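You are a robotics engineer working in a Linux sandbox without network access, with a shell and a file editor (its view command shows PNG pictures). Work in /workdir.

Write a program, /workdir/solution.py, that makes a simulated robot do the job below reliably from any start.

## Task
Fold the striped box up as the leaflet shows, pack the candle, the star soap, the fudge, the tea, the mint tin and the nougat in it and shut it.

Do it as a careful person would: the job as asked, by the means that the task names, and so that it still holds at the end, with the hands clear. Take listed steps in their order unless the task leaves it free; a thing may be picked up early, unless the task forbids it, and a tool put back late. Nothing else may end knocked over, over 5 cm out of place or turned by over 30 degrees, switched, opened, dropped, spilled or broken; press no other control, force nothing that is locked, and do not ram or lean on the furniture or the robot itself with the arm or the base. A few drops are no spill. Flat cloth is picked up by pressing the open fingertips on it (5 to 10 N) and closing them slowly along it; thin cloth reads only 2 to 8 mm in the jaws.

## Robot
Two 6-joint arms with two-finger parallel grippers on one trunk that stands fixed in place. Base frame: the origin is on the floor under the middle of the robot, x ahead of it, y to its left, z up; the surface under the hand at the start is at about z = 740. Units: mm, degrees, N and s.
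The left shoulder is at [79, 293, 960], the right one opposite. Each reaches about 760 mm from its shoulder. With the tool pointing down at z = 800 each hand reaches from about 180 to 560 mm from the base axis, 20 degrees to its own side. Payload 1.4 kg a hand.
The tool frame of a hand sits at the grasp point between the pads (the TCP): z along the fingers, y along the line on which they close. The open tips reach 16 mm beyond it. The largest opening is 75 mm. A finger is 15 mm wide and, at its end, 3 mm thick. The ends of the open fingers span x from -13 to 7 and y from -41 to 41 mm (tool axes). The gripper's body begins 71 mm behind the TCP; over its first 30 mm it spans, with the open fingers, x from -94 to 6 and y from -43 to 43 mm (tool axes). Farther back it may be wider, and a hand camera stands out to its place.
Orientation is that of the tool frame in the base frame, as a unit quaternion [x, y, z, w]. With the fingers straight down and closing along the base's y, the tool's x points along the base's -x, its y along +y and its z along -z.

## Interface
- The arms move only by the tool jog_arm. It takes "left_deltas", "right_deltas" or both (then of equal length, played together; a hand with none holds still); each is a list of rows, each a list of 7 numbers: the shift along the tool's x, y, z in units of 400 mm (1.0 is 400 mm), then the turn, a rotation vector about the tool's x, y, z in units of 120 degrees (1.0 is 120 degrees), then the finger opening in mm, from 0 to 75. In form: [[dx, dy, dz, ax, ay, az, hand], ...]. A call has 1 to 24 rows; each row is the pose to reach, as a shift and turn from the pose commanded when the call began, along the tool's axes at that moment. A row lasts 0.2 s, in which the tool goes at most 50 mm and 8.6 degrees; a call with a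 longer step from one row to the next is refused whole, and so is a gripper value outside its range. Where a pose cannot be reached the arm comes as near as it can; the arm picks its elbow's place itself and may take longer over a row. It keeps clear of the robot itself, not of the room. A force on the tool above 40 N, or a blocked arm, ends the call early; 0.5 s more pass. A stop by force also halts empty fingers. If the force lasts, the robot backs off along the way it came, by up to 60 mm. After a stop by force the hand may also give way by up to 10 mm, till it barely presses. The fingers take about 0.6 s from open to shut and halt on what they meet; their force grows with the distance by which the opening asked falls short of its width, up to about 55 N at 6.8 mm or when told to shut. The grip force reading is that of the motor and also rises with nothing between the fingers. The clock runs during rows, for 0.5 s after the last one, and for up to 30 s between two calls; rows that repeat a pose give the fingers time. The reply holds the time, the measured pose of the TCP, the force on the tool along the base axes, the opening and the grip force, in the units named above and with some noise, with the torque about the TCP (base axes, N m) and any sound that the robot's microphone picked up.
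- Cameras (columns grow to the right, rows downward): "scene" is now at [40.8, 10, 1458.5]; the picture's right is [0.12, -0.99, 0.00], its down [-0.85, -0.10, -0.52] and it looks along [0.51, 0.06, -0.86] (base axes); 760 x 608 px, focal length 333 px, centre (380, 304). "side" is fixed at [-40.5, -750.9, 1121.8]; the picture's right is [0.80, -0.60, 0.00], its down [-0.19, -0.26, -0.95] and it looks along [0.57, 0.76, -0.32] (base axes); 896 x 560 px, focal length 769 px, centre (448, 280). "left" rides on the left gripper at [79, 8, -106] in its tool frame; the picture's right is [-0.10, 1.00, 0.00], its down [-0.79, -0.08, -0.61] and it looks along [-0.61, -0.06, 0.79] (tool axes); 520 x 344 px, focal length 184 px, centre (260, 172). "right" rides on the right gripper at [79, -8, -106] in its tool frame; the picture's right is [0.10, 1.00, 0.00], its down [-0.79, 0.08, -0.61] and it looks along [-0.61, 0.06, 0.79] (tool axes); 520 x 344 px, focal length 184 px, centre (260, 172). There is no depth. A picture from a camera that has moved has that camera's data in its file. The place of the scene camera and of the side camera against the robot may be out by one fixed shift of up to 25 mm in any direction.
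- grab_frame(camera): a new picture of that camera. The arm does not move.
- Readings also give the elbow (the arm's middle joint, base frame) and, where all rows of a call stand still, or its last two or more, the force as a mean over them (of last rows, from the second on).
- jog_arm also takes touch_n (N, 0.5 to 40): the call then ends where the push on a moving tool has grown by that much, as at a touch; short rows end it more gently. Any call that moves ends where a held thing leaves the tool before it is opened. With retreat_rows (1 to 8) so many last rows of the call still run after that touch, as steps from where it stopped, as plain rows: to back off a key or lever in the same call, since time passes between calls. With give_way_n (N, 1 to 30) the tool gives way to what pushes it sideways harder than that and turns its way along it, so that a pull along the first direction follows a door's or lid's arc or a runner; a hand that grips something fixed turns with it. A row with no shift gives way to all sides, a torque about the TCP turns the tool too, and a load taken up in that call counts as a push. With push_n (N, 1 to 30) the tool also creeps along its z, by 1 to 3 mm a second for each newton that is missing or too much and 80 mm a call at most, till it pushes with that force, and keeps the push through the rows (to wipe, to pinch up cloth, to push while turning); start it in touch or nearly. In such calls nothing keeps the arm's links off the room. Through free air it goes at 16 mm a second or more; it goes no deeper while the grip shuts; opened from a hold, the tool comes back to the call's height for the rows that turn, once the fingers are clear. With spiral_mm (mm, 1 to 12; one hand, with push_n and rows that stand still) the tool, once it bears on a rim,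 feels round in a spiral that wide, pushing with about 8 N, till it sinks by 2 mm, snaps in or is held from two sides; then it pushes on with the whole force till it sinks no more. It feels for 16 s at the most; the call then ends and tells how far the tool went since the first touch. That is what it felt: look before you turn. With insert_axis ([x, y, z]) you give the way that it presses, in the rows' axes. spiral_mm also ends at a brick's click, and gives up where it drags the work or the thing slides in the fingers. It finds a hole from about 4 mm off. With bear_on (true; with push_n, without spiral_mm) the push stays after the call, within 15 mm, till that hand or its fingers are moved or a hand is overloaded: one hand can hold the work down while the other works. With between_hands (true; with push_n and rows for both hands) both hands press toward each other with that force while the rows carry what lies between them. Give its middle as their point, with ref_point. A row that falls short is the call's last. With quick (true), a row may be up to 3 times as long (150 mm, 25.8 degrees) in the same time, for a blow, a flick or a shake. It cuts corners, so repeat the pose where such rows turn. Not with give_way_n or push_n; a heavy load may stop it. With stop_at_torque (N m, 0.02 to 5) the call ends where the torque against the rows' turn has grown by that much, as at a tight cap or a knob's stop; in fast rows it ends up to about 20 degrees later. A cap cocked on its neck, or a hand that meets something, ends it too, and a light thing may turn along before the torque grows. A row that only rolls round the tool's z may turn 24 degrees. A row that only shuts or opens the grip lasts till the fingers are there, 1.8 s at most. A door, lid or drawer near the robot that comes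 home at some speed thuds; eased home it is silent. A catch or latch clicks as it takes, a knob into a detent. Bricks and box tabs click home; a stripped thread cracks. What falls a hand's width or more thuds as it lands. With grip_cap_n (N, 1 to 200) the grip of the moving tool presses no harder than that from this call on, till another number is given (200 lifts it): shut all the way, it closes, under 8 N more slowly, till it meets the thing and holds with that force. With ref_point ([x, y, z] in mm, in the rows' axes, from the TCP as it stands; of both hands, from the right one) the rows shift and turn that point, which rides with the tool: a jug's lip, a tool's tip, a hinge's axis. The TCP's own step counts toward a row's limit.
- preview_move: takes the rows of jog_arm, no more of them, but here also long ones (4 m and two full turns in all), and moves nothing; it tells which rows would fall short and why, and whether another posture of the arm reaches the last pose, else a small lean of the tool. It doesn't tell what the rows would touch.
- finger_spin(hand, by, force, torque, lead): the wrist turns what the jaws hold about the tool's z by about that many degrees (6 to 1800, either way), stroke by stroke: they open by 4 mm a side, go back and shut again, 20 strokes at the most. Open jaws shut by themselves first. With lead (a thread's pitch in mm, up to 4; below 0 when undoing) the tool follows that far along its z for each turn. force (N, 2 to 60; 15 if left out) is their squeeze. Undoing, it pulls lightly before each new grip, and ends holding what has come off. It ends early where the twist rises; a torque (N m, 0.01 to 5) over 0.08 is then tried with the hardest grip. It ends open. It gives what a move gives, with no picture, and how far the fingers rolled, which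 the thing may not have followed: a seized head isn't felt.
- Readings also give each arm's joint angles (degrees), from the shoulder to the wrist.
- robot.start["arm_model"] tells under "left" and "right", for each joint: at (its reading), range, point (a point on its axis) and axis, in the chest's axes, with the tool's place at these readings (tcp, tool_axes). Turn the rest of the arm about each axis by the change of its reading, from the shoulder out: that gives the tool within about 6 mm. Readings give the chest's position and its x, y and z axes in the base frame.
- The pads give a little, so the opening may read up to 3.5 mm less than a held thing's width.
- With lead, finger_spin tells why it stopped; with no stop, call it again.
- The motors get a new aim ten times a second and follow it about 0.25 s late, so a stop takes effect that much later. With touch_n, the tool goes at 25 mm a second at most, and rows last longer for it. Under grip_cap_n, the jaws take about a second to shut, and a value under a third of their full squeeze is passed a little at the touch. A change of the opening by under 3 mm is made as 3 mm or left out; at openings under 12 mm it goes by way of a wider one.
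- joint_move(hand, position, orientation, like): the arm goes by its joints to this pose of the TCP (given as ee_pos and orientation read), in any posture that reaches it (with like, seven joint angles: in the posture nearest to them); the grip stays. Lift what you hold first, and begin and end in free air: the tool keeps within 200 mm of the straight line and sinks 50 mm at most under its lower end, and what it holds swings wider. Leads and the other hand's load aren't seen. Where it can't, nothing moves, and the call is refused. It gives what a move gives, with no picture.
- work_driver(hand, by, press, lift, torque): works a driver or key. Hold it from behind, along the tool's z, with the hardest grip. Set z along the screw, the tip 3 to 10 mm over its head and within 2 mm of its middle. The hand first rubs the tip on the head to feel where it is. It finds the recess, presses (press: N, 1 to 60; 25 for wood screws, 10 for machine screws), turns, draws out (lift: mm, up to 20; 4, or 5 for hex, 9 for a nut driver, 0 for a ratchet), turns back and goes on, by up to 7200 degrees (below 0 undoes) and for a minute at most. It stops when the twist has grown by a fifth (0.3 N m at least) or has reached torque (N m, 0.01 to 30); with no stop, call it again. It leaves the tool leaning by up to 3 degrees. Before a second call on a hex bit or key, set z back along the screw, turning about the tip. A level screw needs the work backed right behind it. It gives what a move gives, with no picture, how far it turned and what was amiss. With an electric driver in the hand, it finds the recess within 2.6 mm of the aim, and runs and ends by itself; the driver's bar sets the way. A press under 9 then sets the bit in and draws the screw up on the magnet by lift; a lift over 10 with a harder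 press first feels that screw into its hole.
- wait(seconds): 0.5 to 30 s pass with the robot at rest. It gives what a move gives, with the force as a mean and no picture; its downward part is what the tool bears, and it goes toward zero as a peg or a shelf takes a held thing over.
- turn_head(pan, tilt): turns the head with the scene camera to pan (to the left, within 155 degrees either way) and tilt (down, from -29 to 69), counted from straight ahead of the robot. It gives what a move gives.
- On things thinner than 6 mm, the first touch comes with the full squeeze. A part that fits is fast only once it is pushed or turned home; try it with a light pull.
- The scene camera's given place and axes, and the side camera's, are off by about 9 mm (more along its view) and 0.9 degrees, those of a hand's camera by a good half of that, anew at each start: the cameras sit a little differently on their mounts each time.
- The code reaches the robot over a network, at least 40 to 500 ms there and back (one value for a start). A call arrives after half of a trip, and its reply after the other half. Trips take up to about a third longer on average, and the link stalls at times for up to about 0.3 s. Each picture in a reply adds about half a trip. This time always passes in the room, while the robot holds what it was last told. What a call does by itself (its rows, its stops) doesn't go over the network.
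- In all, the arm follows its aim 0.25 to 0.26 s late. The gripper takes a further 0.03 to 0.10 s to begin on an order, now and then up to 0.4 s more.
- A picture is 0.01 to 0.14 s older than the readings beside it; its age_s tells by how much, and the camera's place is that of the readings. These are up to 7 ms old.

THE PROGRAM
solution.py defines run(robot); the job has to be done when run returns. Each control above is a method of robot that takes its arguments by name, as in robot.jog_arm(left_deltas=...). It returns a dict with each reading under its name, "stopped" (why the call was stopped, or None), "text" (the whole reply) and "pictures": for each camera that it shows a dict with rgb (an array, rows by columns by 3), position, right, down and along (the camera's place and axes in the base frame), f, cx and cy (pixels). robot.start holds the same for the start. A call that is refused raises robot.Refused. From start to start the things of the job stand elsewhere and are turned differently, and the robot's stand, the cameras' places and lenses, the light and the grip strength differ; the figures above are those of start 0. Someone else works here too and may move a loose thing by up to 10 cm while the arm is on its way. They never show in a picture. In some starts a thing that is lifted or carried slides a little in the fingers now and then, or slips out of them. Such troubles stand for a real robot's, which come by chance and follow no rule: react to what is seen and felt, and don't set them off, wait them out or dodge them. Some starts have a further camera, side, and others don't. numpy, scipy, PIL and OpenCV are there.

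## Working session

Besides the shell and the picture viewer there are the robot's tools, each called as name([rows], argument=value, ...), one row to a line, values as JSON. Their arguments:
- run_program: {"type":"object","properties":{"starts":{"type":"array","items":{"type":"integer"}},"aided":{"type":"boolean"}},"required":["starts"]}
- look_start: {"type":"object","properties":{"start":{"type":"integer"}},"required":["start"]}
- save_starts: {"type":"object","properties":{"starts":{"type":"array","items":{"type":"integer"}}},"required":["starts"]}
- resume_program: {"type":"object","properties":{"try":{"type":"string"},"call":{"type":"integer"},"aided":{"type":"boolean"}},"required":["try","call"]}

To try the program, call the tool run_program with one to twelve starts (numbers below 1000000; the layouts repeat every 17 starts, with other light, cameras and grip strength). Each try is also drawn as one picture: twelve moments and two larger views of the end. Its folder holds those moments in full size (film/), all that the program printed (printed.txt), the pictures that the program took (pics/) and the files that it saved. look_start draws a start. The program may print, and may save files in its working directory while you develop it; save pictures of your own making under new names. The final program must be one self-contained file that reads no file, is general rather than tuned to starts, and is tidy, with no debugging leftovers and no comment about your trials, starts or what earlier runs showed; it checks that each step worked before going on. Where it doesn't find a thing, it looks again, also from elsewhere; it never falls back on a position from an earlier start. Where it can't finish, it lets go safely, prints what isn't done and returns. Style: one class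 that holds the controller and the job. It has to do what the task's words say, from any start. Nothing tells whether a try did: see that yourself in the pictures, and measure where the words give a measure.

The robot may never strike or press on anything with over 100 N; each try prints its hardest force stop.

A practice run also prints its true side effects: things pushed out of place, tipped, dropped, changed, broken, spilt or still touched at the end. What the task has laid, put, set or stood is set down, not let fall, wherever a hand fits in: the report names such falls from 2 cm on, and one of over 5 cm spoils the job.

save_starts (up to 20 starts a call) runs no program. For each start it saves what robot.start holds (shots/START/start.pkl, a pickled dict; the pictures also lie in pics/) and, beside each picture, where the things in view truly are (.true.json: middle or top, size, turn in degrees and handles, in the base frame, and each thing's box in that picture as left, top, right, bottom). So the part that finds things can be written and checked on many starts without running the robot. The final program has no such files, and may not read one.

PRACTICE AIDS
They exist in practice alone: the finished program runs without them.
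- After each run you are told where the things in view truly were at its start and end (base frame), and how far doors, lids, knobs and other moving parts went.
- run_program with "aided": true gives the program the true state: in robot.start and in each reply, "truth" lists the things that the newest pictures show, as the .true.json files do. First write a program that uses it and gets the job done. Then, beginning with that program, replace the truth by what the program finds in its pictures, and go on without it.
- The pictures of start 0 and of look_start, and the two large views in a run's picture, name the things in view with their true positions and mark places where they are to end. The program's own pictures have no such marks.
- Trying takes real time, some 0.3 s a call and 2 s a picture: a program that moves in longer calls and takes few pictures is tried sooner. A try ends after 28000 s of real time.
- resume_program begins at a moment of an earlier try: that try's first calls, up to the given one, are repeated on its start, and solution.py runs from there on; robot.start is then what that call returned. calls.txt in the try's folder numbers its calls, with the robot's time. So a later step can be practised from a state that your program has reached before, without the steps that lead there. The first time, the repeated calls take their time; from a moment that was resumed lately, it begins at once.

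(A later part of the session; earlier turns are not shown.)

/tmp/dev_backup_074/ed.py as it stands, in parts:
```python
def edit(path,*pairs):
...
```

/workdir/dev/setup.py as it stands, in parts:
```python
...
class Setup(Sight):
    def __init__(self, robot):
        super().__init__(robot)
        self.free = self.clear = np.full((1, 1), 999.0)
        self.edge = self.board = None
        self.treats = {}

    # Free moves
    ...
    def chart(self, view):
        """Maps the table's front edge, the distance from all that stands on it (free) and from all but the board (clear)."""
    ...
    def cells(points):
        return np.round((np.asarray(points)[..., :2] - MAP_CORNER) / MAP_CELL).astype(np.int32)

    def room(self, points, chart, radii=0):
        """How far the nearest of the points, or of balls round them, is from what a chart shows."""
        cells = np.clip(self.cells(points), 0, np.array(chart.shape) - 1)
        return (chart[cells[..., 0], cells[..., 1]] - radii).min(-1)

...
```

```bash
cd /workdir/dev; cat fold.py
```

```text
from setup import *


BITE = 12
# How the front wall may stand: flat, raised more or less, rolled and sprung back, or shut.
FRONT_STATES = [dict(front=front, top=top, inner=inner) for front, top, inner in ((0, 0, 42), (32, 3, 42), (54, 2, 30), (52, 30, 76), (90, 90, 90))]


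def rest_angle(folded):
    """A crease keeps about this much of the angle that it was folded to."""
    return 0.65 * max(folded - 13, 0)


class Fold(Setup):
    def follow(self, h, path, grips=None, pushes=None, limit=12):
        """Goes along poses in the box's frame, pushing harder wherever the soft arm has been held back."""
        extra = np.zeros(3)
        for i, T in enumerate(path):
            push = self.box[:3, :3] @ pushes[i] if pushes else 0
            self.go(h, T, grip=grips and grips[i:i + 1], force=push + extra, step=7)
            _, points, axes = self.chain(h, self.solve(h, self.goal[h]))
            goal = apply(self.goal[h], TIP)
            levers = np.cross(axes, goal - points)
            give = levers.T @ (levers / STIFFNESS[:, None]) / 1000
            extra = extra + 0.6 * np.linalg.solve(give + 0.5 * np.eye(3), goal - self.tip(h))
            extra *= limit / max(np.linalg.norm(extra), limit)

    def stroke(self, h, crease, out, length, R, start, most=None, roll=42):
        """One fingertip stands on the card while the other finger takes a panel's edge up.

        A low panel is pried up by rolling the hand; a steeper one is then pushed over, to the angle given."""
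        axis = np.cross(out, UP)
        inset = min(67 - length * cos(start), 60)
        foot = crease - out * inset + UP * CARD
        hand = lambda lean, width: about(foot, axis, lean) @ place(foot + out * width / 2, R)
        span = lambda lean, angle: inset * cos(lean) + length * cos(angle - lean) if angle - lean < 90 else inset * sin(angle) / sin(angle - lean)
        stuck = lambda lean: lean + np.degrees(np.arcsin(min(sin(start) + inset / length * sin(lean), max(sin(70), sin(start)))))
        width, flat, force = span(0, start), start < 6, 24 if start < 40 else 14
        down = about(foot + out * width / 2, axis, -2 * flat) @ hand(0, width) @ pose([0, 0, 0.7 * flat])
        ready = down if flat else hand(0, 73)
        self.go(h, [pose(UP * 70) @ ready, pose(UP * (length * sin(start) + 12)) @ ready], grip=75, grip_cap_n=200)
        lift = first = inv(self.box) @ self.press(h, self.box @ ready, 0.7 * force) @ inv(ready)
        if flat:
            self.go(h, lift @ down, force=-UP * 7, grip=width, rest=3, grip_cap_n=20)
        squeeze = 8 if start >= 40 else 5 if flat or most else 3.5
        self.go(h, lift @ down, force=-UP * force, grip=width - (BITE if start < 40 else 2), rest=4 if start < 40 else 1, grip_cap_n=squeeze)
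        turns = [(lean, stuck(lean)) for lean in np.arange(3, (18 if most else roll) + 1, 3)]
        bite = [(BITE + lean / 14) * (start < 40) for lean, _ in turns]
        if most:
            upright = turns[-1][0], max(turns[-1][1], 92)
            turns += [*np.linspace(turns[-1], upright, 6)[1:], *np.linspace(upright, (roll, most), 9)[1:]]
            bite += [0] * 13
        widths = [span(*step) for step in turns]
        path, grips = [hand(lean, w) for (lean, _), w in zip(turns, widths)], list(np.subtract(widths, bite))
        count = len(turns) - 8 * bool(most)
        pushes = [self.box[:3, :3] @ (out * sin(lean / 3) - UP * cos(lean / 3)) * np.interp(lean, (12, 42), (force, 0.85 * force)) for lean, _ in turns]
        for i in range(0, count, 4):
            part = slice(i, min(i + 4, count))
            self.go(h, [lift @ T for T in path[part]], force=pushes[part], grip=grips[part], rest=1 if most or part.stop < count else 8)
            lift = pose(UP * np.clip((self.force(h)[2] + self.load[h][2] + 2) / 3.5, -2.5, 2.5)) @ lift
        if most:
            self.go(h, [lift @ T for T in path[count:]], force=[-UP * 14] * 8, grip=widths[count:], rest=1, grip_cap_n=20)
        self.rep(f"stroke {start:.0f} {most}", h)
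        lift = max(lift, first, key=lambda T: T[2, 3])
        self.go(h, [lift @ T for T in path[-2::-2] + [hand(0, 73)]], force=-UP * 4, grip=[min(w + 8, 75) for w in widths[-2::-2]] + [75], grip_cap_n=200)
        self.go(h, [lift @ pose(UP * 5) @ hand(0, 73), pose(UP * 70) @ hand(0, 73)], force=[0 * UP] * 2)

    @staticmethod
    def stroke_ways(crease, out, cameras):
        """The outermost poses of the strokes on a panel, for each way of turning the hand."""
        return [[about(crease - out * inset, np.cross(out, UP), roll) @ place(crease + out * (reach - inset), aim(-UP, camera))
                 for inset, reach, roll in ((15, 36, 0), (15, 25, 42), (60, 10, 42), (60, 10, 42), (60, 36, 0))] for camera in cameras]

    def pry(self, name, crease, out, length, cameras, wanted, most, roll, later=()):
        """Strokes a panel up from the table till it stays at the wanted angle; the last stroke takes it to the angle most."""
        for count in range(10):
            before = self.box
            way, *_ = self.bring([("right", self.stroke_ways(crease, out, cameras)), *later], [crease + out * (length * cos(self.angles[name]) + 8)])
            lookout = place(crease + UP * 85, way[0][:3, :3])
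            if not count or before is not self.box:
                self.approach("right", lookout, grip=75)
                self.locate("right", {name: 8})
            start = self.angles[name]
            if start > wanted:
                return
            last = start > 27
            try:
                self.stroke("right", crease, out, length, way[0][:3, :3], start, *((most, roll) if last else ()))
            except Trouble:
                self.withdraw("right")
            self.go("right", lookout, grip=75, force=0 * UP, rest=1)
            self.angles[name] = max(rest_angle(most - 10), start) if last else start + 12
            self.locate("right", {name: 15})
            if self.angles[name] > wanted:
                return
        raise Trouble(f"the {name} didn't come up")

    def first_side(self):
        """The side that lies away from the robot is the easier one to begin with."""
        return "near" if self.box[:3, 0] @ [2, 1, 0] > 0 else "far"

    def raise_sides(self):
        self.park("left")
        for end in sorted(("near", "far"), key=lambda end: end != self.first_side()):
            if self.angles[end + " side"] <= 54:
                self.pry(end + " side", U * SIGN[end] * 91, U * SIGN[end], 52, (V, -V), 54, 130, 42, [("right", self.side_holds(end))])

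    def push_ways(self, end):
        """A fingertip's ways from outside a raised side, round its crease, till it lies well over the base."""
        out, start = SIGN[end] * U, self.angles[end + " side"]
        spots = [(52 * cos(start) + 14, 30)] + [(38 * cos(angle), 38 * sin(angle)) for angle in (70, 90, 110, 130, 143, 151)]
        turns = [(0, lean, (7, 0, 16)) for lean in (0, 10, 20)] if end == "far" else [
            (camera, lean, (0, -3 * sin(camera), 16)) for lean in (22, 12, 4) for camera in (90, 270)]
        return [[place(out * (91 + u) + UP * (z + CARD), stance(camera, lean * share, 180), tip) for (u, z), share in zip(spots, (1, 1, 1, 0.7, 0.4, 0.4, 0.4))]
                for camera, lean, tip in turns]

    def set_sides(self, least=81):
        """While the left hand holds the blank down, the right one folds each side over far enough that it stays upright."""
        holds = [[place([0, v, CARD], stance(0, lean, 90))] for v, lean in ((-105, 35), (-140, 40))]
        for _ in range(3):
            ends = [end for end in ("near", "far") if self.angles[end + " side"] < least]
            if not ends:
                return
            hold, *paths = self.bring([("left", holds)] + [("right", self.push_ways(end), holds[0][0]) for end in ends])
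            self.approach("right", paths[0][0], grip=0)
            self.hold_down("left", hold[0], 18)
            for end, path in zip(ends, paths):
                self.approach("right", path[0], grip=0)
                self.locate("right", {end + " side": 5}, 6)
                self.go("right", path[0], step=20)
                self.follow("right", path[1:] + path[-1:] * 2, pushes=[-UP * push for push in (0, 0, 0, 2, 3, 4, 4, 4)])
                self.go("right", path[-1], force=self.load["right"], rest=8)
                self.rep("pushed over")
                self.go("right", path[-2:1:-1], force=[0 * UP] * 4, step=12)
                self.angles.update({end + " side": 86, end + " front ear": -10, end + " back ear": -10})
                self.approach("right", place(U * SIGN[end] * 30, stance(heading(path[0][:3, 0]))), grip=75)
                self.locate("right", {end + " side": 8, end + " front ear": 6, end + " back ear": 6}, 6)
            self.let_up("left")
        raise Trouble("the sides don't stay up")

    def twist_panel(self, name, path, most, height=75):
        """Pinches a panel's end, turns it round its crease and lets it set."""
        start, rest = self.angles[name], rest_angle(most)
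        self.pinch("right", path[0], height, 60)
        self.angles[name] = (start + rest) / 2
        self.go("right", path[1:], rest=10)
        self.rep("twisted " + name)
        self.check_card("right")
        back = min(int((len(path) - 1) * (most - rest) / (most - start)), len(path) - 1)
        self.go("right", path[::-1][1:back + 1])
        self.angles[name] = rest
        self.release("right", height + 15)

    def check_ear(self, name):
        """An ear that catches turns the whole box instead."""
        before = self.box
        if not self.locate("right", {name: 12}, 8) or steps(before, self.box, 30, 15) > 1 or self.angles[name] < 72:
            self.angles[name] = min(self.angles[name], 45)
            raise Trouble(f"the {name} didn't stay folded")

    def ear_ways(self, end, row, most):
        name, s = f"{end} {row} ear", SIGN[end]
        spot = s * (126 if row == "front" else 129), SIGN[row] * 106
        return [[self.grasp(name, spot, -s * U, -s * SIGN[row] * V, {name: turn, end + " side": side}) for turn in np.linspace(self.angles[name] + lead, most, 20)]
                for side in (89, 99, 80) for lead in (0, 10, 20)]

    def fold_front_ear(self, end):
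        """The left hand holds the box by the inner wall meanwhile."""
        name = end + " front ear"
        self.set_sides(72)
        if self.angles[name] > 72:
            return
        holds = [[self.grasp("inner", (-68, -160), V, U, dict(inner=42), tilt)] for tilt in (0, 8)]
        hold, path = self.bring([("left", holds), ("right", self.ear_ways(end, "front", 153), holds[0][0])])
        aside = place([SIGN[end] * 50, 90, 0], stance(0))
        self.approach("right", aside, 95)
        self.pinch("left", hold[0])
        self.go("left", hold[0], force=-UP * 3)
        self.twist_panel(name, path, 153)
        self.approach("right", aside, 95)
        self.release("left")
        self.check_ear(name)

    def bend_inner_wall(self):
        """Takes the inner wall off the table, so that it can be pinched."""
        self.park("left")
        self.pry("inner", np.array([40, -126.4, 0]), -V, 50.4, (U,), 40, 105, 24)

    def roll_course(self):
        """For the left hand, as it pushes the front wall up to the ears, takes the inner wall over them and straddles both:
        where its inner fingertip goes, how the hand leans, how far it is open and how it pushes."""
        polar = lambda radius, angle: radius * np.array([cos(angle), sin(angle)])
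        stages = [(34, 50, 22, 0), (44, 55, 22, 0), (54, 60, 22, 20), (65, 63, 20, 40), (74, 65, 16, 46), (80, 68, 12, 46), (80, 80, 8, 46),
                  (80, 92, 4, 46), (80, 104, 0, 42), (80, 116, 0, 36), (81, 128, 0, 31), (83, 140, 0, 25), (86, 152, 0, 19), (89, 164, 0, 14)]
        course = [(polar(55, front) + polar(27, front + bend), lean, width,
                   np.array([0, sin(front + bend) * (bend < 100), cos(front + bend)]) * np.interp(front + bend, (90, 160), (0, 3.5)))
                  for front, bend, lean, width in stages]
        if self.angles["top"] + self.angles["inner"] < 80:
            return [((74, 52), 22, 0, 0 * UP)] + course
        return [((8, 82), 45, 70, 0 * UP), ((-15, 80), 45, 70, V), ((-37, 79), 45, 70, 2 * V), ((-26, 58), 30, 46, 2 * V - UP)] + course[-5:]

    def roll_way(self):
        return [place([52, -69.5 - out, up], rot("y", 22) @ stance(0, lean, 90), (0, -width / 2 - 1.5, 16)) for (out, up), lean, width, _ in self.roll_course()]

    @staticmethod
    def base_holds():
        return [[place([u, 15, CARD], stance(0, 32, 270))] for u in (40, 0)]

    def hold_base(self, T):
        self.park("left")
        self.approach("right", T, grip=75)
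        self.locate("right", {}, 8)
        self.hold_down("right", T, 22)

    def raise_front_wall(self):
        """The left hand lifts the front wall by the inner one, while the right hand holds the base down."""
        if self.angles["front"] > 20:
            return
        lifts = [[self.grasp("inner", (0, -160), V, U, dict(front=front, top=0, inner=55 - 0.45 * front), tilt) for front in np.linspace(0, 68, 13)] for tilt in (0, 12, 22)]
        hold, lift = self.bring([("right", self.base_holds()), ("left", lifts, self.base_holds()[0][0])])
        self.hold_base(hold[0])
        self.pinch("left", lift[0], force=14)
        self.go("left", lift[1:], step=8, rest=10)
        self.rep("lifted", "left")
        self.angles.update(front=34, top=5, inner=45)
        self.check_card("left")
        self.go("left", lift[-2:6:-1], step=8)
        self.release("left", 110)
        self.let_up("right")

    def roll_inner_wall(self):
        """The left hand rolls the inner wall over the ears, while the right one holds the base down."""
        self.raise_front_wall()
        roll, (*_, widths, pushes) = self.roll_way(), zip(*self.roll_course())
        _, hold, _ = self.bring([("left", [roll], self.base_holds()[0][0]), ("right", self.base_holds()), ("right", self.lock_ways(), roll[-1])])
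        self.hold_base(hold[0])
        self.approach("left", roll[0], 130, grip=widths[0])
        self.go("left", roll[0], step=20)
        self.angles.update(front=52, top=30, inner=76)
        self.follow("left", roll[1:], list(widths[1:]), pushes[1:])
        self.move("left", self.hand("left"), grip=0, rest=5, grip_cap_n=10)
        self.rep("squeezed", "left")
        if not 3 < self.state["left_width"] < 12:
            raise Trouble("the inner wall didn't come over the ears")
        self.angles.update(FRONT_STATES[-1])
        self.let_up("right", 80)

    def close_front(self):
        if self.clicks < 2:
            if self.angles["front"] < 80:
                self.roll_inner_wall()
            self.lock_front()
        self.park("right")
        if self.holds_front():
            self.release("left", 90, 50)
        self.angles.update(FRONT_STATES[-1] | dict.fromkeys(("near side", "far side", "near front ear", "far front ear"), 90))
        self.find_box([dict.fromkeys(("near back ear", "far back ear"), -5)])

    @staticmethod
    def lock_ways(v=-67):
        return [[place([-60, v - 2, 52], stance(*turn), (-2.5, 0, 16))] for turn in ((80, 20, 300), (60, 15, 270), (60, 30, 270))]

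    def lock_front(self):
        """The left hand squeezes both walls together while the right one presses on their top, till both tabs have clicked."""
        self.hold_front()
        for shift in 0, -3, 2:
            ways = self.lock_ways((apply(inv(self.box), self.tip("left"))[1] - 67.5) / 2 + shift)
            T, = self.way("right", ways, self.here("left")) or self.tow(*ways)
            self.approach("right", T, 80, grip=0)
            self.go("right", pose(UP * 10) @ T, rest=1)
            self.go("right", [T, T], force=[-UP * 8, -UP * 20], rest=2)
            for force, opening in (26, 10), (31, 14):
                if self.clicks >= 2 or self.tip("right")[2] < TABLE + 40:
                    break
                self.go("right", T, force=-UP * min(force, self.load["right"] @ -UP + 35 - self.force("right")[2]), rest=1)
                self.rep("pressing")
                self.move("left", self.goal["left"], grip=opening, rest=2, grip_cap_n=200)
                self.rep("opened", "left")
                for squeeze in 7, 40:
                    self.move("left", self.goal["left"], grip=0, rest=5, grip_cap_n=squeeze)
                    self.rep(f"lock {self.clicks}", "left")
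            self.let_up("right", 80)
            if self.clicks >= 2:
                return
        raise Trouble("the front wall didn't lock")

    def prepare_work(self):
        for h in HANDS:
            self.sync(h)
        self.survey()
        self.calibrate([("right", post) for post in ((330, -380, 170, 270), (300, -260, 150, 180), (340, -140, 130, 100))]
                       + [("left", post) for post in ((320, 60, 170, 90, 10, 270), (300, 0, 140, 170, 20, 300), (400, -40, 130, 60, 25, 315))])
        out = U * SIGN[self.first_side()]
        self.bring([("right", self.stroke_ways(out * 91, out, (V, -V))), ("right", self.side_holds(self.first_side()))], [out * 151], (385, -255))
        self.calibrate([("left", post) for post in ((330, -110, 80, 40, 38, 305), (420, -60, 80, 215, 38, 315), (400, 90, 170, 100), (330, -90, 90, 125, 18, 305))]
                       + [("right", post) for post in ((380, -120, 80, 180, 30, 90), (280, -150, 70, 95, 25, 180), (420, -220, 70, 270, 35, 0),
                                                       (360, -380, 80, 180, 25, 270), (290, -300, 70, 270, 20, 180), (430, -260, 60, 100))])
```

```bash
cd /workdir/dev; cat lid.py treats.py
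```

```text
from fold import *
from treats import *


# How the lid may stand: open, sprung back more or less, or shut.
LID_STATES = [dict(back=back, lid=lid, flap=flap) for back, lid, flap in ((20, 2, 76), (25, 50, 70), (55, 50, 70), (82, 52, 70), (90, 90, 88))]


class Lid(Fold):
    def fold_back_ear(self, end):
        name, s = end + " back ear", SIGN[end]
        if self.angles[name] > 72:
            return
        stops = [[place([-s * u, -73, 22], stance(camera, 35, 90))] for u in (65, 50) for camera in (0, 30, -30)]
        stop, path = self.bring([("left", stops), ("right", self.ear_ways(end, "back", 154), stops[0][0])])
        self.approach("left", pose(-8 * V) @ stop[0], grip=0)
        self.go("left", [pose(-8 * V) @ stop[0], stop[0]], step=20)
        self.twist_panel(name, path, 154)
        self.go("left", pose(-8 * V) @ self.here("left"))
        self.rise("left", 85)
        self.check_ear(name)

    def hold_front(self):
        """The left hand takes the box by its front wall, unless it has it already."""
        if not self.holds_front():
            holds = [[place([u, -67, 24], rot("y", 24) @ stance(0), (-3.5, 0, 16))] for u in (55, 20)]
            hold, = self.bring([("left", holds)])
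            self.park("right")
            self.pinch("left", hold[0], force=28)

    def tow(self, *paths, later=(), tilt=0):
        """With the left hand on the front wall, takes the box to where the right one can go one of the ways, and returns that.

        Later needs are for when the left hand has let go."""
        self.hold_front()
        grip = apply(inv(self.box), self.tip("left"))
        for _ in range(3):
            hold = self.here("left")
            needs = [("right", paths, hold)] * bool(paths) + list(later)
            if abs(self.box[2, 1] - sin(tilt)) < 0.1 and (found := self.ways_here(needs, FEET)):
                self.move("left", self.goal["left"], force=-UP * 8)
                self.box = pose((self.tip("left") - apply(self.box, grip)) * [1, 1, 0]) @ self.box
                return found[0]
            stands = self.route(needs, FEET, ("left", [[hold]]), 70, tilt)
            self.park("right")
            self.move("left", stands @ hold, force=[0 * UP] * len(stands), step=14, turn=4, rest=1)
            self.box = stands[-1]
        raise Trouble("the box couldn't be brought to its place")

    def both(self, paths, **options):
        """Moves the hands together along poses, close to one another, in the frame of the box."""
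        plans = {h: self.plan(h, [self.box @ T for T in path], step=48, turn=8.4)[0] for h, path in paths.items()}
        self.play(plans, **options)

    def raise_back_wall(self):
        hold = lambda back, tilt: self.grasp("flap", (-30, 280), -V, U, dict(back=back), tilt)
        backs = np.arange(0, 95, 2)
        path = self.tow(*([tipped(max(40 - back, 0)) @ hold(back, tilt) for back in backs] for tilt in (0, -15, -30)))
        left = [tipped(40 - back) @ self.here("left") for back in backs[:21]]
        self.approach("right", path[0] @ pose([0, 0, -50]), 260, grip=50)
        self.go("left", left[::-2], rest=1)
        flat, self.box = self.box, self.box @ tipped(40)
        self.pinch("right", tipped(-40) @ path[0], 0, opening=50)
        self.box = flat
        self.both(dict(left=left, right=path[:21]))
        self.go("right", path[21:], force=[-4 * self.box[:3, :3] @ T[:3, 2] for T in path[21:]], rest=8)
        self.rep("upright")
        self.check_card("right")
        self.go("right", path[-2:19:-1])
        self.angles.update({"back": 33, "lid": 2, "near back ear": 86, "far back ear": 86})
        self.release("right", 0, 40)

    def sight_lid(self, path):
        """Looks at the lid from beside the start of a way to it, and moves the way to where the lid really hangs."""
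        lid = frames(self.angles)["lid"]
        lookouts = sorted((path[0] @ pose([0, 0, -45], rot("z", roll)) for roll in (-55, -40, -25, 25, 40, 55)),
                          key=lambda T: -abs(T[:3, 0] @ lid[:3, 2] + 0.15))
        T, = self.way("right", [[T] for T in lookouts], self.here("left")) or [path[0] @ pose([0, 0, -45])]
        self.approach("right", T, 0, grip=60)
        self.locate("right", {"back": 6, "lid": 5}, 4, [dict(back=back, lid=2) for back in (18, 24, 30, 36, 44)], 0.8)
        return [frames(self.angles)["lid"] @ inv(lid) @ T for T in path]

    def crease_wing(self, end, most=154):
        """The box is tipped forward meanwhile, which takes the lid up to where the right hand can turn."""
        name, s = end + " wing", SIGN[end]
        self.hold_front()
        self.angles["back"] = 30
        ways = [[self.grasp(name, (s * 124, 221), -V, -s * U, {name: turn}, -s * tilt) for turn in np.linspace(self.angles[name], most, 22)] for tilt in (25, 15, 9)]
        try:
            path = self.tow(*ways[:2], tilt=25)
        except Cramped:
            path = self.tow(*ways, tilt=33)
        self.twist_panel(name, self.sight_lid(path), most, 0)

    def crease_flap(self, most=136):
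        self.hold_front()
        back = self.angles["back"] = min(self.angles["back"], 30)
        twists = [[self.grasp("flap", (u, 282), -V, U, dict(flap=turn, back=np.interp(turn, (0, most), (back, 12))), tilt)
                   for turn in np.linspace(self.angles["flap"], most, 20)] for u, tilt in ((25, 0), (0, 0), (8, -12), (-25, 0))]
        self.twist_panel("flap", self.sight_lid(self.tow(*twists)), most, 0)
        self.angles["back"] = 17

    def set_box_down(self):
        """Leaves the box where it can be packed and shut."""
        self.tow(later=self.shut_needs() + [("left", [self.drop_way(name, lean) for lean in (20, 32)]) for name in TREATS])
        self.release("left")
        self.find_box()

    @staticmethod
    def lid_pose(back, lid, along, lean, width):
        """The right hand with its front finger on the outside of the lid, so far along from the hinge."""
        spot = apply(frames(dict(back=back, lid=lid))["lid"], [0, 122.5 + along, -1])
        return place(spot, stance(0, lean, 270), (-3.5, width / 2 + 3, 16))

    def lid_course(self):
        """Up from behind the lid, over, and down till the wings are in and the rear finger stands behind the back wall."""
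        back, lid = max(self.angles["back"] - 12, 8), self.angles["lid"] * (self.angles["lid"] > 15)
        stops = [(back, lid, 120, 45, 0), (back / 2 + 45, lid, 120, 45, 0), (90, lid, 118, 35, 0), (90, max(lid, 40), 118, 35, 0),
                 (90, max(lid, 45), 66, 35, 75), (90, 65, 66, 35, 75)]
        return [stage for a, b in zip(stops, stops[1:]) for stage in np.linspace(a, b, 9)[:-1]] + stops[-1:]

    @staticmethod
    def guide_pose(v, z):
        return place([0, v, z], stance(0, 45, 90), (-3.5, -3, 16))

    def shut_needs(self):
        return [("left", [[self.guide_pose(*spot) for spot in ((-80, 35), (-100, 90), (-45, 88), (-49, 70))]]),
                ("right", [[self.lid_pose(*stage) for stage in self.lid_course()] + [self.lid_pose(90, 90, 70, 14, 75)]])]

    def shut_lid(self):
        """The right hand brings the lid over, the left one keeps the box in place and then steers the flap in."""
        self.find_box()
        if self.is_shut():
            return
        self.bring(self.shut_needs())
        stages = self.lid_course()
        path, widths = [self.lid_pose(*stage) for stage in stages], [stage[-1] for stage in stages]
        self.approach("left", self.guide_pose(-80, 35), grip=0)
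        self.go("left", [self.guide_pose(-80, 35), self.guide_pose(-63, 35)], step=20)
        self.swing("right", self.box @ pose([0, 45, 40]) @ path[0], grip=0)
        self.go("right", [pose(35 * V) @ path[0], path[0]], step=20, grip_cap_n=200)
        self.go("right", path[1:], grip=widths[1:], step=12, rest=1)
        self.rep("lid over")
        self.angles.update(back=90, lid=65)
        self.go("left", [self.guide_pose(-100, 40), self.guide_pose(-100, 90)], step=20)
        self.go("left", [self.guide_pose(-62, 92), self.guide_pose(-45, 88)], step=6, rest=1)
        self.rep("guiding", "left")
        self.both(dict(left=[self.guide_pose(*spot) for spot in np.linspace((-45, 88), (-49, 70), 6)],
                       right=[self.lid_pose(*stage) for stage in np.linspace(stages[-1], (90, 77, 68, 25, 75), 6)]))
        self.rep("entered", "left")
        self.go("left", self.guide_pose(-100, 75), step=15)
        self.go("right", [self.lid_pose(*stage) for stage in np.linspace((90, 77, 68, 25, 75), (90, 90, 70, 14, 75), 6)], force=-UP * 6, rest=3)
        self.rep("down")
        self.let_up("right", 110)
        self.angles.update(LID_STATES[-1])
        self.find_box(LID_STATES)
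        self.rep("shut")
        if not self.is_shut():
            raise Trouble("the lid isn't shut")

    def is_shut(self):
        return self.angles["back"] > 72 and self.angles["back"] + self.angles["lid"] > 168
from setup import *
from collections import namedtuple

# Width between the fingers, height, coloured area of the top, corners (0: round), place in the box,
# and the bounds of its colour and its least brightness, both relative to the table's.
Treat = namedtuple("Treat", "width height area corners slot low high light")
TREATS = {"candle": Treat(37, 20, 750, 0, (-43, 28), (0.9, -0.3), (9, 9), 0.2),
          "star soap": Treat(26, 18, 980, 5, (43, 28), (0.08, -9), (0.43, -0.38), 0.8),
          "fudge": Treat(26, 19, 1220, 2, (0, 31), (0.44, -9), (0.95, -0.3), 0.2),
          "tea": Treat(38, 20, 1100, 4, (-43, -24), (-9, -9), (-0.45, -0.2), 0.2),
          "mint tin": Treat(39, 18, 720, 0, (43, -24), (-9, 0.38), (-0.12, 9), 0.2),
          "nougat": Treat(24, 18, 1050, 2, (0, -26), (0.3, 0.13), (0.9, 9), 0.2)}
Find = namedtuple("Find", "foot across")


def treat_hold(name, foot, camera, lean, tilt=0):
    """The pose that holds a treat which stands at a point, the star by two of its notches; the hand leans to its camera's side."""
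    grip = foot + 13 * UP + 10 * (TREATS[name].corners == 5) * towards(camera)
    return place(grip, rot(towards(camera), tilt) @ stance(camera, lean, camera + 180), (-2, 0, 9))
```

```bash
cd /workdir/dev; cat pack.py dev2.py dry.py
```

```text
from lid import *
from functools import partial


def swung(*names):
    """States with one of these panels at an angle from flat to upright."""
    return [{name: angle} for name in names for angle in (0, 30, 60, 85)]


class Pack(Lid):
    def in_box(self, point):
        return (abs(apply(inv(self.box), point)[:2]) < (88, 68)).all()

    def ground(self, point):
        """The height of what a treat stands on at this place."""
        on_board = cv2.pointPolygonTest(self.board.astype(np.float32), tuple(map(float, point[:2])), False) > 0
        return TABLE + (CARD if self.in_box(point) else BOARD if on_board else 0)

    def spot(self, view, name):
        """Where a picture shows a treat, by the colour and size of its top; or None."""
        treat, C, rgb = TREATS[name], self.camera(view), blur(view["rgb"], 0.7)
        colour, light = np.log(rgb[..., ::2] / rgb[..., 1:2]) - self.tint[view["camera"]][0], rgb.max(2)
        mask = ((colour > treat.low) & (colour < treat.high)).all(2) & (light > treat.light * self.tint[view["camera"]][1])
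        count, labels, stats, _ = cv2.connectedComponentsWithStats(cv2.dilate(mask.astype(np.uint8), disc(1)))
        best = 0.55, None
        for label in np.nonzero(stats[1:, 4] > 50)[0] + 1:
            blob = mask & (labels == label)
            top = (blob & (light > 0.75 * np.percentile(light[blob], 75))).astype(np.uint8)
            outline = max(cv2.findContours(cv2.morphologyEx(top, cv2.MORPH_CLOSE, disc(2)), cv2.RETR_EXTERNAL, cv2.CHAIN_APPROX_NONE)[0], key=len)[:, 0]
            sight, z = rays(view, C, outline), TABLE + BOARD
            if sight[:, 2].max() > -0.2 or outline.min() < 2 or (outline > 2 * view["centre"] - 2).any():
                continue
            for _ in range(2):
                points = C[:3, 3] + sight * (z + treat.height - C[2, 3]) / sight[:, 2:]
                z = self.ground(points.mean(0))
            hull = cv2.convexHull(points[:, :2].astype(np.float32))
            shape = cv2.moments(hull)
            miss = abs(np.log(shape["m00"] / treat.area + 1e-9))
            middle = np.array([shape["m10"], shape["m01"]]) / max(shape["m00"], 1)
            if miss < best[0] and min(np.linalg.norm(middle - centre) for centre in (self.board.mean(0), self.box[:2, 3])) < 260:
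                if treat.corners == 5:
                    across = np.angle((((points[:, :2] - middle) @ (1, 1j)) ** 5).sum(), deg=True) / 5 + 90
                else:
                    _, (a, b), turn = cv2.minAreaRect(hull)
                    across = turn + 90 * (a > b)
                best = miss, Find(np.r_[middle, z], across)
        return best[1]

    def note_treats(self, camera):
        """Takes a picture, keeps the places of the treats that it shows and returns their names."""
        view = self.look(camera)
        found = {name: find for name in TREATS if (find := self.spot(view, name))}
        self.treats.update(found)
        return found

    def seek(self, name):
        """Looks for a treat from the head, and then with the left hand from above the board and the box."""
        self.park("left")
        if name in self.note_treats("scene"):
            return
        for middle in self.board.mean(0), self.box[:2, 3]:
            outward = heading(middle - self.arm["left"]["base"][:2])
            for turn in 180, 110, 250:
                T = place([*middle, TABLE + 150] - 60 * towards(outward), stance(outward + turn, 20, outward))
                if self.reachable("left", T):
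                    self.swing("left", T, grip=75)
                    if name in self.note_treats("left"):
                        return
        raise Trouble(f"the {name} wasn't found")

    def drop_way(self, name, lean, tilt=0):
        """From above down into a treat's place in the box; or into the roomiest one, if another treat has come to lie there."""
        packed = KDTree([1000 * V] + [apply(inv(self.box), find.foot) for other, find in self.treats.items() if other != name and self.in_box(find.foot)])
        slots = [np.r_[treat.slot, CARD + 0.5] for treat in (TREATS[name], *TREATS.values())]
        T = treat_hold(name, max(slots, key=lambda slot: min(packed.query(slot)[0], 34)), 270, lean, tilt)
        return [pose(UP * 68) @ T, T]

    def treat_ways(self, name):
        """How the left hand takes a treat where it lies, and how it sets it down in the box."""
        foot, across = self.treats[name]
        homeward = heading(self.arm["left"]["base"] - foot)
        headings = across + 90 + np.arange(0, 360, 360 / (TREATS[name].corners or 24))
        others = KDTree([0 * UP] + [find.foot for other, find in self.treats.items() if other != name])
        for spare, tilt, lean in product((32, 0), (0, 10, -10, 20, -20), (20, 26, 32, 38, 43)):
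            put = self.drop_way(name, lean, tilt)
            for camera in sorted(headings, key=lambda camera: abs(wrap(camera - homeward + 25))):
                T = treat_hold(name, foot, camera, lean, tilt)
                take = [pose(UP * 25) @ T @ pose([0, 0, -50]), pose(UP * 25) @ T, T]
                fingertips = apply(T, [TIP + 33 * V, TIP - 33 * V])
                if others.query(fingertips)[0].min() > spare and all(self.reachable("left", P) for P in take + [self.box @ P for P in put]):
                    return take, put
        raise Trouble(f"the {name} is out of reach")

    def fetch(self, name):
        width = TREATS[name].width
        take, put = self.treat_ways(name)
        for _ in range(4):
            self.swing("left", take[0], grip=62)
            if name not in self.note_treats("left"):
                raise Trouble(f"the {name} isn't where it was")
            take, put = self.treat_ways(name)
            if steps(self.goal["left"], take[0], 15, 20) == 1:
                break
        self.locate("scene", {"back": 6}, 6)
        self.move("left", take, step=15, rest=1)
        self.move("left", take[-1], grip=0, rest=6, grip_cap_n=15)
        self.rep("gripped " + name, "left")
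        if abs(self.state["left_width"] - width) > 8:
            raise Trouble(f"the {name} wasn't gripped")
        self.carrying = True
        self.move("left", take[1::-1], step=20)
        self.swing("left", self.box @ put[0])
        self.go("left", put[1], step=12, rest=1)
        self.rep("put", "left")
        self.carrying = False
        self.go("left", put[1], grip=self.state["left_width"] + 8, rest=2, grip_cap_n=200)
        self.go("left", put[0], step=20, rest=1)
        self.note_treats("left")
        self.lies(name)

    def pack(self, name):
        self.seek(name)
        if not self.in_box(self.treats[name].foot):
            self.fetch(name)
        if not self.in_box(self.treats[name].foot):
            raise Trouble(f"the {name} isn't in the box")

    def pack_strays(self):
        """Makes sure that no treat lies outside the box."""
        self.park("left")
        self.note_treats("scene")
        for name in TREATS:
            if not self.in_box(self.treats[name].foot):
                self.pack(name)

    # The job

    def let_go(self):
        """Frees both hands, whatever they hold or press on."""
        opening, self.carrying = 12 if self.carrying else 55, False
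        for h in sorted(HANDS, key=lambda h: -self.tip(h)[2]):
            with suppress(Trouble, self.robot.Refused):
                if h == "left" and self.box is not None and self.box[2, 2] < 0.99:
                    self.move(h, level(self.box) @ self.here(h), force=[0 * UP], turn=4)
            with suppress(Trouble, self.robot.Refused):
                if 0.4 < self.state[h + "_width"] < 45:
                    self.move(h, self.hand(h), force=[0 * UP], grip=self.state[h + "_width"] + opening, rest=4, grip_cap_n=200)
                self.goal[h], self.load[h] = self.hand(h), np.zeros(3)
                if self.tip(h)[2] < TABLE + 200:
                    self.move(h, self.goal[h] @ pose([0, 0, -30]), step=12)
            for _ in range(2):
                with suppress(Trouble, self.robot.Refused):
                    self.back_off(h)
        self.box = self.box if self.box is None else level(self.box)

    def attempt(self, step, states, tries=4):
        """Does a step; after trouble it lets go, looks at which of these states the box is in, and does the step anew."""
        self.caution = dict.fromkeys(self.caution, 0)
        for count in range(tries):
            try:
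                if count:
                    self.find_again(states)
                step()
                return True
            except Exception as trouble:
                self.say("TROUBLE", repr(trouble), self.ta(), self.tb())
                print(f"Trouble: {trouble}")
                self.let_go()
        return False

    def agenda(self):
        """What is to be done, in order, with the states that each step may leave the box in."""
        yield "prepare the work", self.prepare_work, ()
        yield "raise the sides", self.raise_sides, swung("near side", "far side")
        yield "set the sides upright", self.set_sides, swung("near side", "far side")
        yield "bend the inner wall", self.bend_inner_wall, swung("inner")
        for end in "near", "far":
            yield f"fold the {end} front ear", partial(self.fold_front_ear, end), swung(end + " front ear") + [{end + " side": 65}]
        yield "raise the front wall", self.raise_front_wall, FRONT_STATES[:2]
        yield "roll and lock the inner wall", self.close_front, FRONT_STATES
        for end in "far", "near":
            yield f"fold the {end} back ear", partial(self.fold_back_ear, end), swung(end + " back ear")
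        yield "raise the back wall", self.raise_back_wall, swung("back")[:3]
        for end in "near", "far":
            yield f"crease the {end} wing", partial(self.crease_wing, end), [dict(back=35) | state for state in swung(end + " wing")]
        yield "crease the flap", self.crease_flap, [dict(back=back) | state for state in swung("flap") for back in (18, 35)]
        yield "set the box down", self.set_box_down, swung("back")[:2]
        for name in TREATS:
            yield f"pack the {name}", partial(self.pack, name), ()
        yield "check that all is packed", self.pack_strays, ()
        yield "shut the lid", self.shut_lid, LID_STATES
        yield "take the hands away", self.clear_hands, LID_STATES

    def work(self):
        agenda = list(self.agenda())
        for done, (what, step, states) in enumerate(agenda):
            print(f"Next: {what}")
            if not self.attempt(step, states):
                with suppress(Trouble, self.robot.Refused):
                    self.clear_hands()
                print("Not done:", ", ".join(what for what, *_ in agenda[done:]))
                return
        print("The box is folded, packed and shut.")
import glob,pickle,os,sys,time,traceback
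import numpy as np
from sight import *
np.set_printoptions(precision=1,suppress=True,linewidth=220)
TN={'right side':'near side','left side':'far side','right front ear':'near front ear','left front ear':'far front ear','right back ear':'near back ear','left back ear':'far back ear','front wall':'front','wall top':'top','inner wall':'inner','back wall':'back','lid':'lid','lid flap':'flap','right lid wing':'near wing','left lid wing':'far wing'}
SH=lambda k:''.join(w[0] for w in k.split()) if ' ' in k else k
def dev(Base):
  class Dev(Base):
    def __init__(s,robot,resume=None):
        s.log=[]; s.n=0; s.clicks=0; s.carrying=False; s.treats={}; s.truth={}; s.f=open('log.txt','a'); s.robot=robot; s.state=robot.start
        if resume: s.__dict__.update(pickle.load(open(glob.glob('/workdir/runs/%s/%s.state'%tuple(resume.split(':')))[0],'rb')))
        else: super().__init__(robot)
        s.caution={'body':0,'other arm':0}
        if not hasattr(s,'optics'): s.optics={}
        s.upd(robot.start)
    def keep(s,name):
        pickle.dump({k:v for k,v in s.__dict__.items() if k not in('robot','log','f','state')},open(f'{name}.state','wb'))
    def say(s,*a): print(f"{s.n} {s.state['t']:.0f}s",*[f'{x:.1f}' if isinstance(x,float) and abs(x)>=1.01 else x for x in a],file=s.f,flush=True)
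    def upd(s,r):
        for t in r.get('truth',[]): s.truth[t['name'].replace('striped box ','')]=t
    def call(s,name,**k):
        try: r=super().call(name,**k)
        except s.robot.Refused as e: s.say('REFUSED',name,e); raise
        s.n+=1; s.upd(r)
        extra=[l for l in r['text'].split('\n') if not l.startswith(('left_','right_','chest','head','t:','taken','stops so far')) and 'joints allow' not in l]
        if extra: s.say('   #',str(extra)[:150])
        s.append(dict(name=name,n=s.n,pic=r.get('pictures'),state={a:b for a,b in s.state.items() if a not in('pictures','truth','text')},ang=s.tang(),box=s.box,angles=dict(s.angles),tb=s.truth.get('striped box')))
        return r
    def append(s,e):
        with open('steps.pkl','ab') as f: pickle.dump(e,f)
    def save(s): pickle.dump((s.log,{k:getattr(s,k,None) for k in ('offset','mount','head','tint','arm','free','clear','board','edge')}),open('log.pkl','wb'))
    def snap(s,cam): s.look(cam)
    def lies(s,name):
        if name in s.truth:
            t=s.truth[name]; B=s.truth['striped box']; s.say("  lies",name, apply(inv(pose(B["centre"], rot("z", B["yaw"]))), t["centre"]), t["tilt"], s.tb())
    def short(s,k): return SH(k)
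    def tang(s): return {TN.get(k,k):t['now'] for k,t in s.truth.items() if 'now' in t}
    def ta(s): return ' '.join(f'{SH(k)}={v:.0f}' for k,v in s.tang().items() if abs(v)>1.5)
    def tb(s):
        t=s.truth.get('striped box'); return t and f"[{t['centre'][0]:.0f} {t['centre'][1]:.0f} {t['centre'][2]-741:.0f} y{t['yaw']:.0f} t{t['tilt']}]"
    def rep(s,tag,h='right'):
        tip=apply(inv(s.box),s.tip(h)); G=apply(s.here(h),[0,0,16])
        s.say(tag,'tip',tip,'e',tip-G,'F',(s.box[:3,:3].T@s.force(h)).round(),'w',s.state[h+'_width'],s.state[h+'_grasp_force'],s.ta(),s.tb())
  return Dev
def runner(Base,job,resume=None):
    def run(robot):
        b=dev(Base)(robot,resume)
        try: job(b)
        except Exception: b.say(' | '.join(l.strip()[-110:] for l in traceback.format_exc().split('\n') if 'File' in l or l[:1].isalpha())[-520:])
        finally: b.save()
    return run

def agenda(lo=0,hi=99):
    def job(b):
        for i,(what,step,panels) in enumerate(b.agenda()):
            if lo<=i<hi:
                if not b.attempt(step,panels): b.say('GAVE UP'); return
                b.keep(str(i+1)); b.say('DONE',what,b.ta(),b.tb())
    return job

def load(run):
    d=(glob.glob(f'/workdir/runs/{run}')+glob.glob(f'/workdir/runs/{run}*'))[0]; log,extra=pickle.load(open(d+'/log.pkl','rb'))
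    if os.path.exists(d+'/steps.pkl'):
        with open(d+'/steps.pkl','rb') as f:
            while f.peek(1): log.append(pickle.load(f))
    return log,extra
# dry run of the planning on the layouts: python dev/dry.py N [N..]  (N or RUN:state)
import sys,pickle,json,glob,time,traceback; sys.path.insert(0,'/workdir/dev')
from pack import *
np.set_printoptions(precision=0,suppress=True,linewidth=200)
class R:
    class Refused(Exception): pass
class Dry(Pack):
    def say(s,*a):
        if a[0] in('route','tight swing'): s.out.append((s.what,)+a)
    def rep(s,*a): pass
    snap=lies=rep
    def sync(s,h): pass
    def calibrate(s,p): pass
    def survey(s):
        for h in HANDS: s.park(h)
    def play(s,rows,grips=None,**o):
        for h,r in rows.items():
            if not r: continue
            s.sent[h]=r[-1]; s.grip[h]=((grips or {}).get(h) or [s.grip[h]])[-1]
        s.clicks+=2*(o.get('grip_cap_n')==40)
        for h in HANDS:
            s.state[h+'_width']=s.grip[h] or (6 if h=='left' else 1.4); s.state[h+'_wrist_force']=-s.load[h]; s.state[h+'_grasp_force']=20
            if h=='left' and s.what.startswith('pack') and not s.grip[h]: s.state['left_width']=TREATS[s.what[9:]].width
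    def hand(s,h): return s.goal[h] if hasattr(s,'goal') else super().hand(h)
    def find_box(s,states=()): s.survey()
    def press(s,h,T,f): s.move(h,T); return T
    def locate(s,h,free=None,loose=0,states=(),least=0): return dict(sigma=dict.fromkeys(PANELS,1))
    def pin_board(s): pass
    def longest_hold(s,holds,stands):
        T,st=super().longest_hold(holds,stands); s.to=st[-1]; return T,st
    def find_again(s,states=()): s.box=s.to; s.survey()
    def note_treats(s,cam):
        if s.what.startswith('pack') and s.grip['left'] not in (62,75) and cam=='left':
            n=s.what[9:]; s.treats[n]=Find(apply(s.box,[*TREATS[n].slot,1.5]),0)
        return s.treats
def make(n):
    st=pickle.load(open(f'/workdir/shots/{n}/start.pkl','rb')); r=R(); r.start=st; b=Dry(r); b.out=[]; b.what=''
    view=b.prepare('scene',st['pictures']['scene']); T={t['name']:t for t in json.load(open(glob.glob(f'/workdir/shots/{n}/pics/*scene*.true.json')[0]))['things']}
    b.prepare('right',st['pictures']['right']); fit=b.find_card(view); B=T.get('striped box')
    b.box=level(b.camera(view)@inv(fit['C'])) if fit else pose([*B['centre'][:2],TABLE],rot('z',B['yaw']))
    b.chart(view)
    for k in TREATS:
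        f=b.spot(view,k)
        b.treats[k]=f or Find(np.r_[b.board.mean(0),TABLE+9],0)
    b.state=dict(st); return b
if __name__=='__main__':
  for n in sys.argv[1:]:
    t=time.time(); b=make(int(n.split(":")[0])%17); res='ok'
    if ':' in n:
        S=pickle.load(open(glob.glob(f'/workdir/runs/{n.split(":")[1]}_start{n.split(":")[0]}/1.state')[0],'rb'))
        b.__dict__.update({k:S[k] for k in ('offset','edge','board','box')})
        for k in 'free','clear': m=S[k]<=0; setattr(b,k,3*np.float32(distance_transform_edt(~m)-distance_transform_edt(m)))
    for what,step,_ in b.agenda():
        b.what=what
        try: b.caution=dict.fromkeys(b.caution,0); step()
        except Trouble as e: res=f'FAIL {what}: {e}'; break
    print('==',n,f'edge {b.edge:.0f}',res,f'{time.time()-t:.0f}s')
    print('   '+' | '.join(f"{''.join(w[0] for w in o[0].split() if w!='the')} "+(f"{o[4][0]:.0f},{o[4][1]:.0f},{o[5]%360:.0f} s{o[9]:.0f} t{o[11]:.0f}" if o[1]=='route' else f"TIGHT {o[2][0]} {o[3]:.0f}") for o in b.out if o[1]=='route' or o[3]<-3),flush=True)
```

```bash
cd /workdir/dev; cat ed.py; python - <<'EOF_PY'
from ed import edit
edit('setup.py', """        self.edge = self.board = None
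""", """        self.edge = self.board = None
        self.allowance = 0
""", """        return (chart[cells[..., 0], cells[..., 1]] - radii).min(-1)""", """        return (chart[cells[..., 0], cells[..., 1]] - radii).min(-1) + self.allowance""")
edit('pack.py', """        self.caution = dict.fromkeys(self.caution, 0)
""", """        self.caution, self.allowance = dict.fromkeys(self.caution, 0), 0
""", """                print(f"Trouble: {trouble}")
""", """                print(f"Trouble: {trouble}")
                self.allowance += 6 * isinstance(trouble, Cramped)
""")
edit('lid.py', "for tilt in (25, 15, 9)]", "for tilt in (25, 15, 35, 9)]")
edit('dev2.py', "        if not hasattr(s,'optics'): s.optics={}\n", "        if not hasattr(s,'optics'): s.optics={}\n        s.allowance=0\n")
EOF_PY
rm -rf /tmp/dev_backup_081; cp -r /workdir/dev /tmp/dev_backup_081; cd /workdir; OMP_NUM_THREADS=1 timeout 500 python dev/dry.py 15; df -h /workdir /tmp; du -sh runs
```

```text
def edit(path,*pairs):
    s=open('/workdir/dev/'+path).read()
    for a,b in zip(pairs[::2],pairs[1::2]):
        if isinstance(a,tuple):
            i=s.index(a[0]); j=s.index(a[1],i+1) if a[1] else len(s); s=s[:i]+b+s[j:]
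        else:
            assert s.count(a)==1,(path,s.count(a),a); s=s.replace(a,b)
    open('/workdir/dev/'+path,'w').write(s)
== 15 edge 186 FAIL crease the near wing: there is no place for the box where the hands can work on it 70s
   pw 271,-294,173 s10 t4 | rs 391,-414,223 s25 t1 | ssu 431,-434,223 s10 t1 | fnfe 421,-444,213 s14 t1 | rfw 301,-254,173 s18 t1 | raliw 321,-244,163 s10 t4 | fnbe 321,-294,193 s25 t1 | rbw 331,-204,173 s10 t1 | rbw 341,-204,163 s10 t13
Filesystem      Size  Used Avail Use% Mounted on
/dev/vda        252G  8.6G   73G  11% /
/dev/vda        252G  8.6G   73G  11% /
7.1G	runs
```

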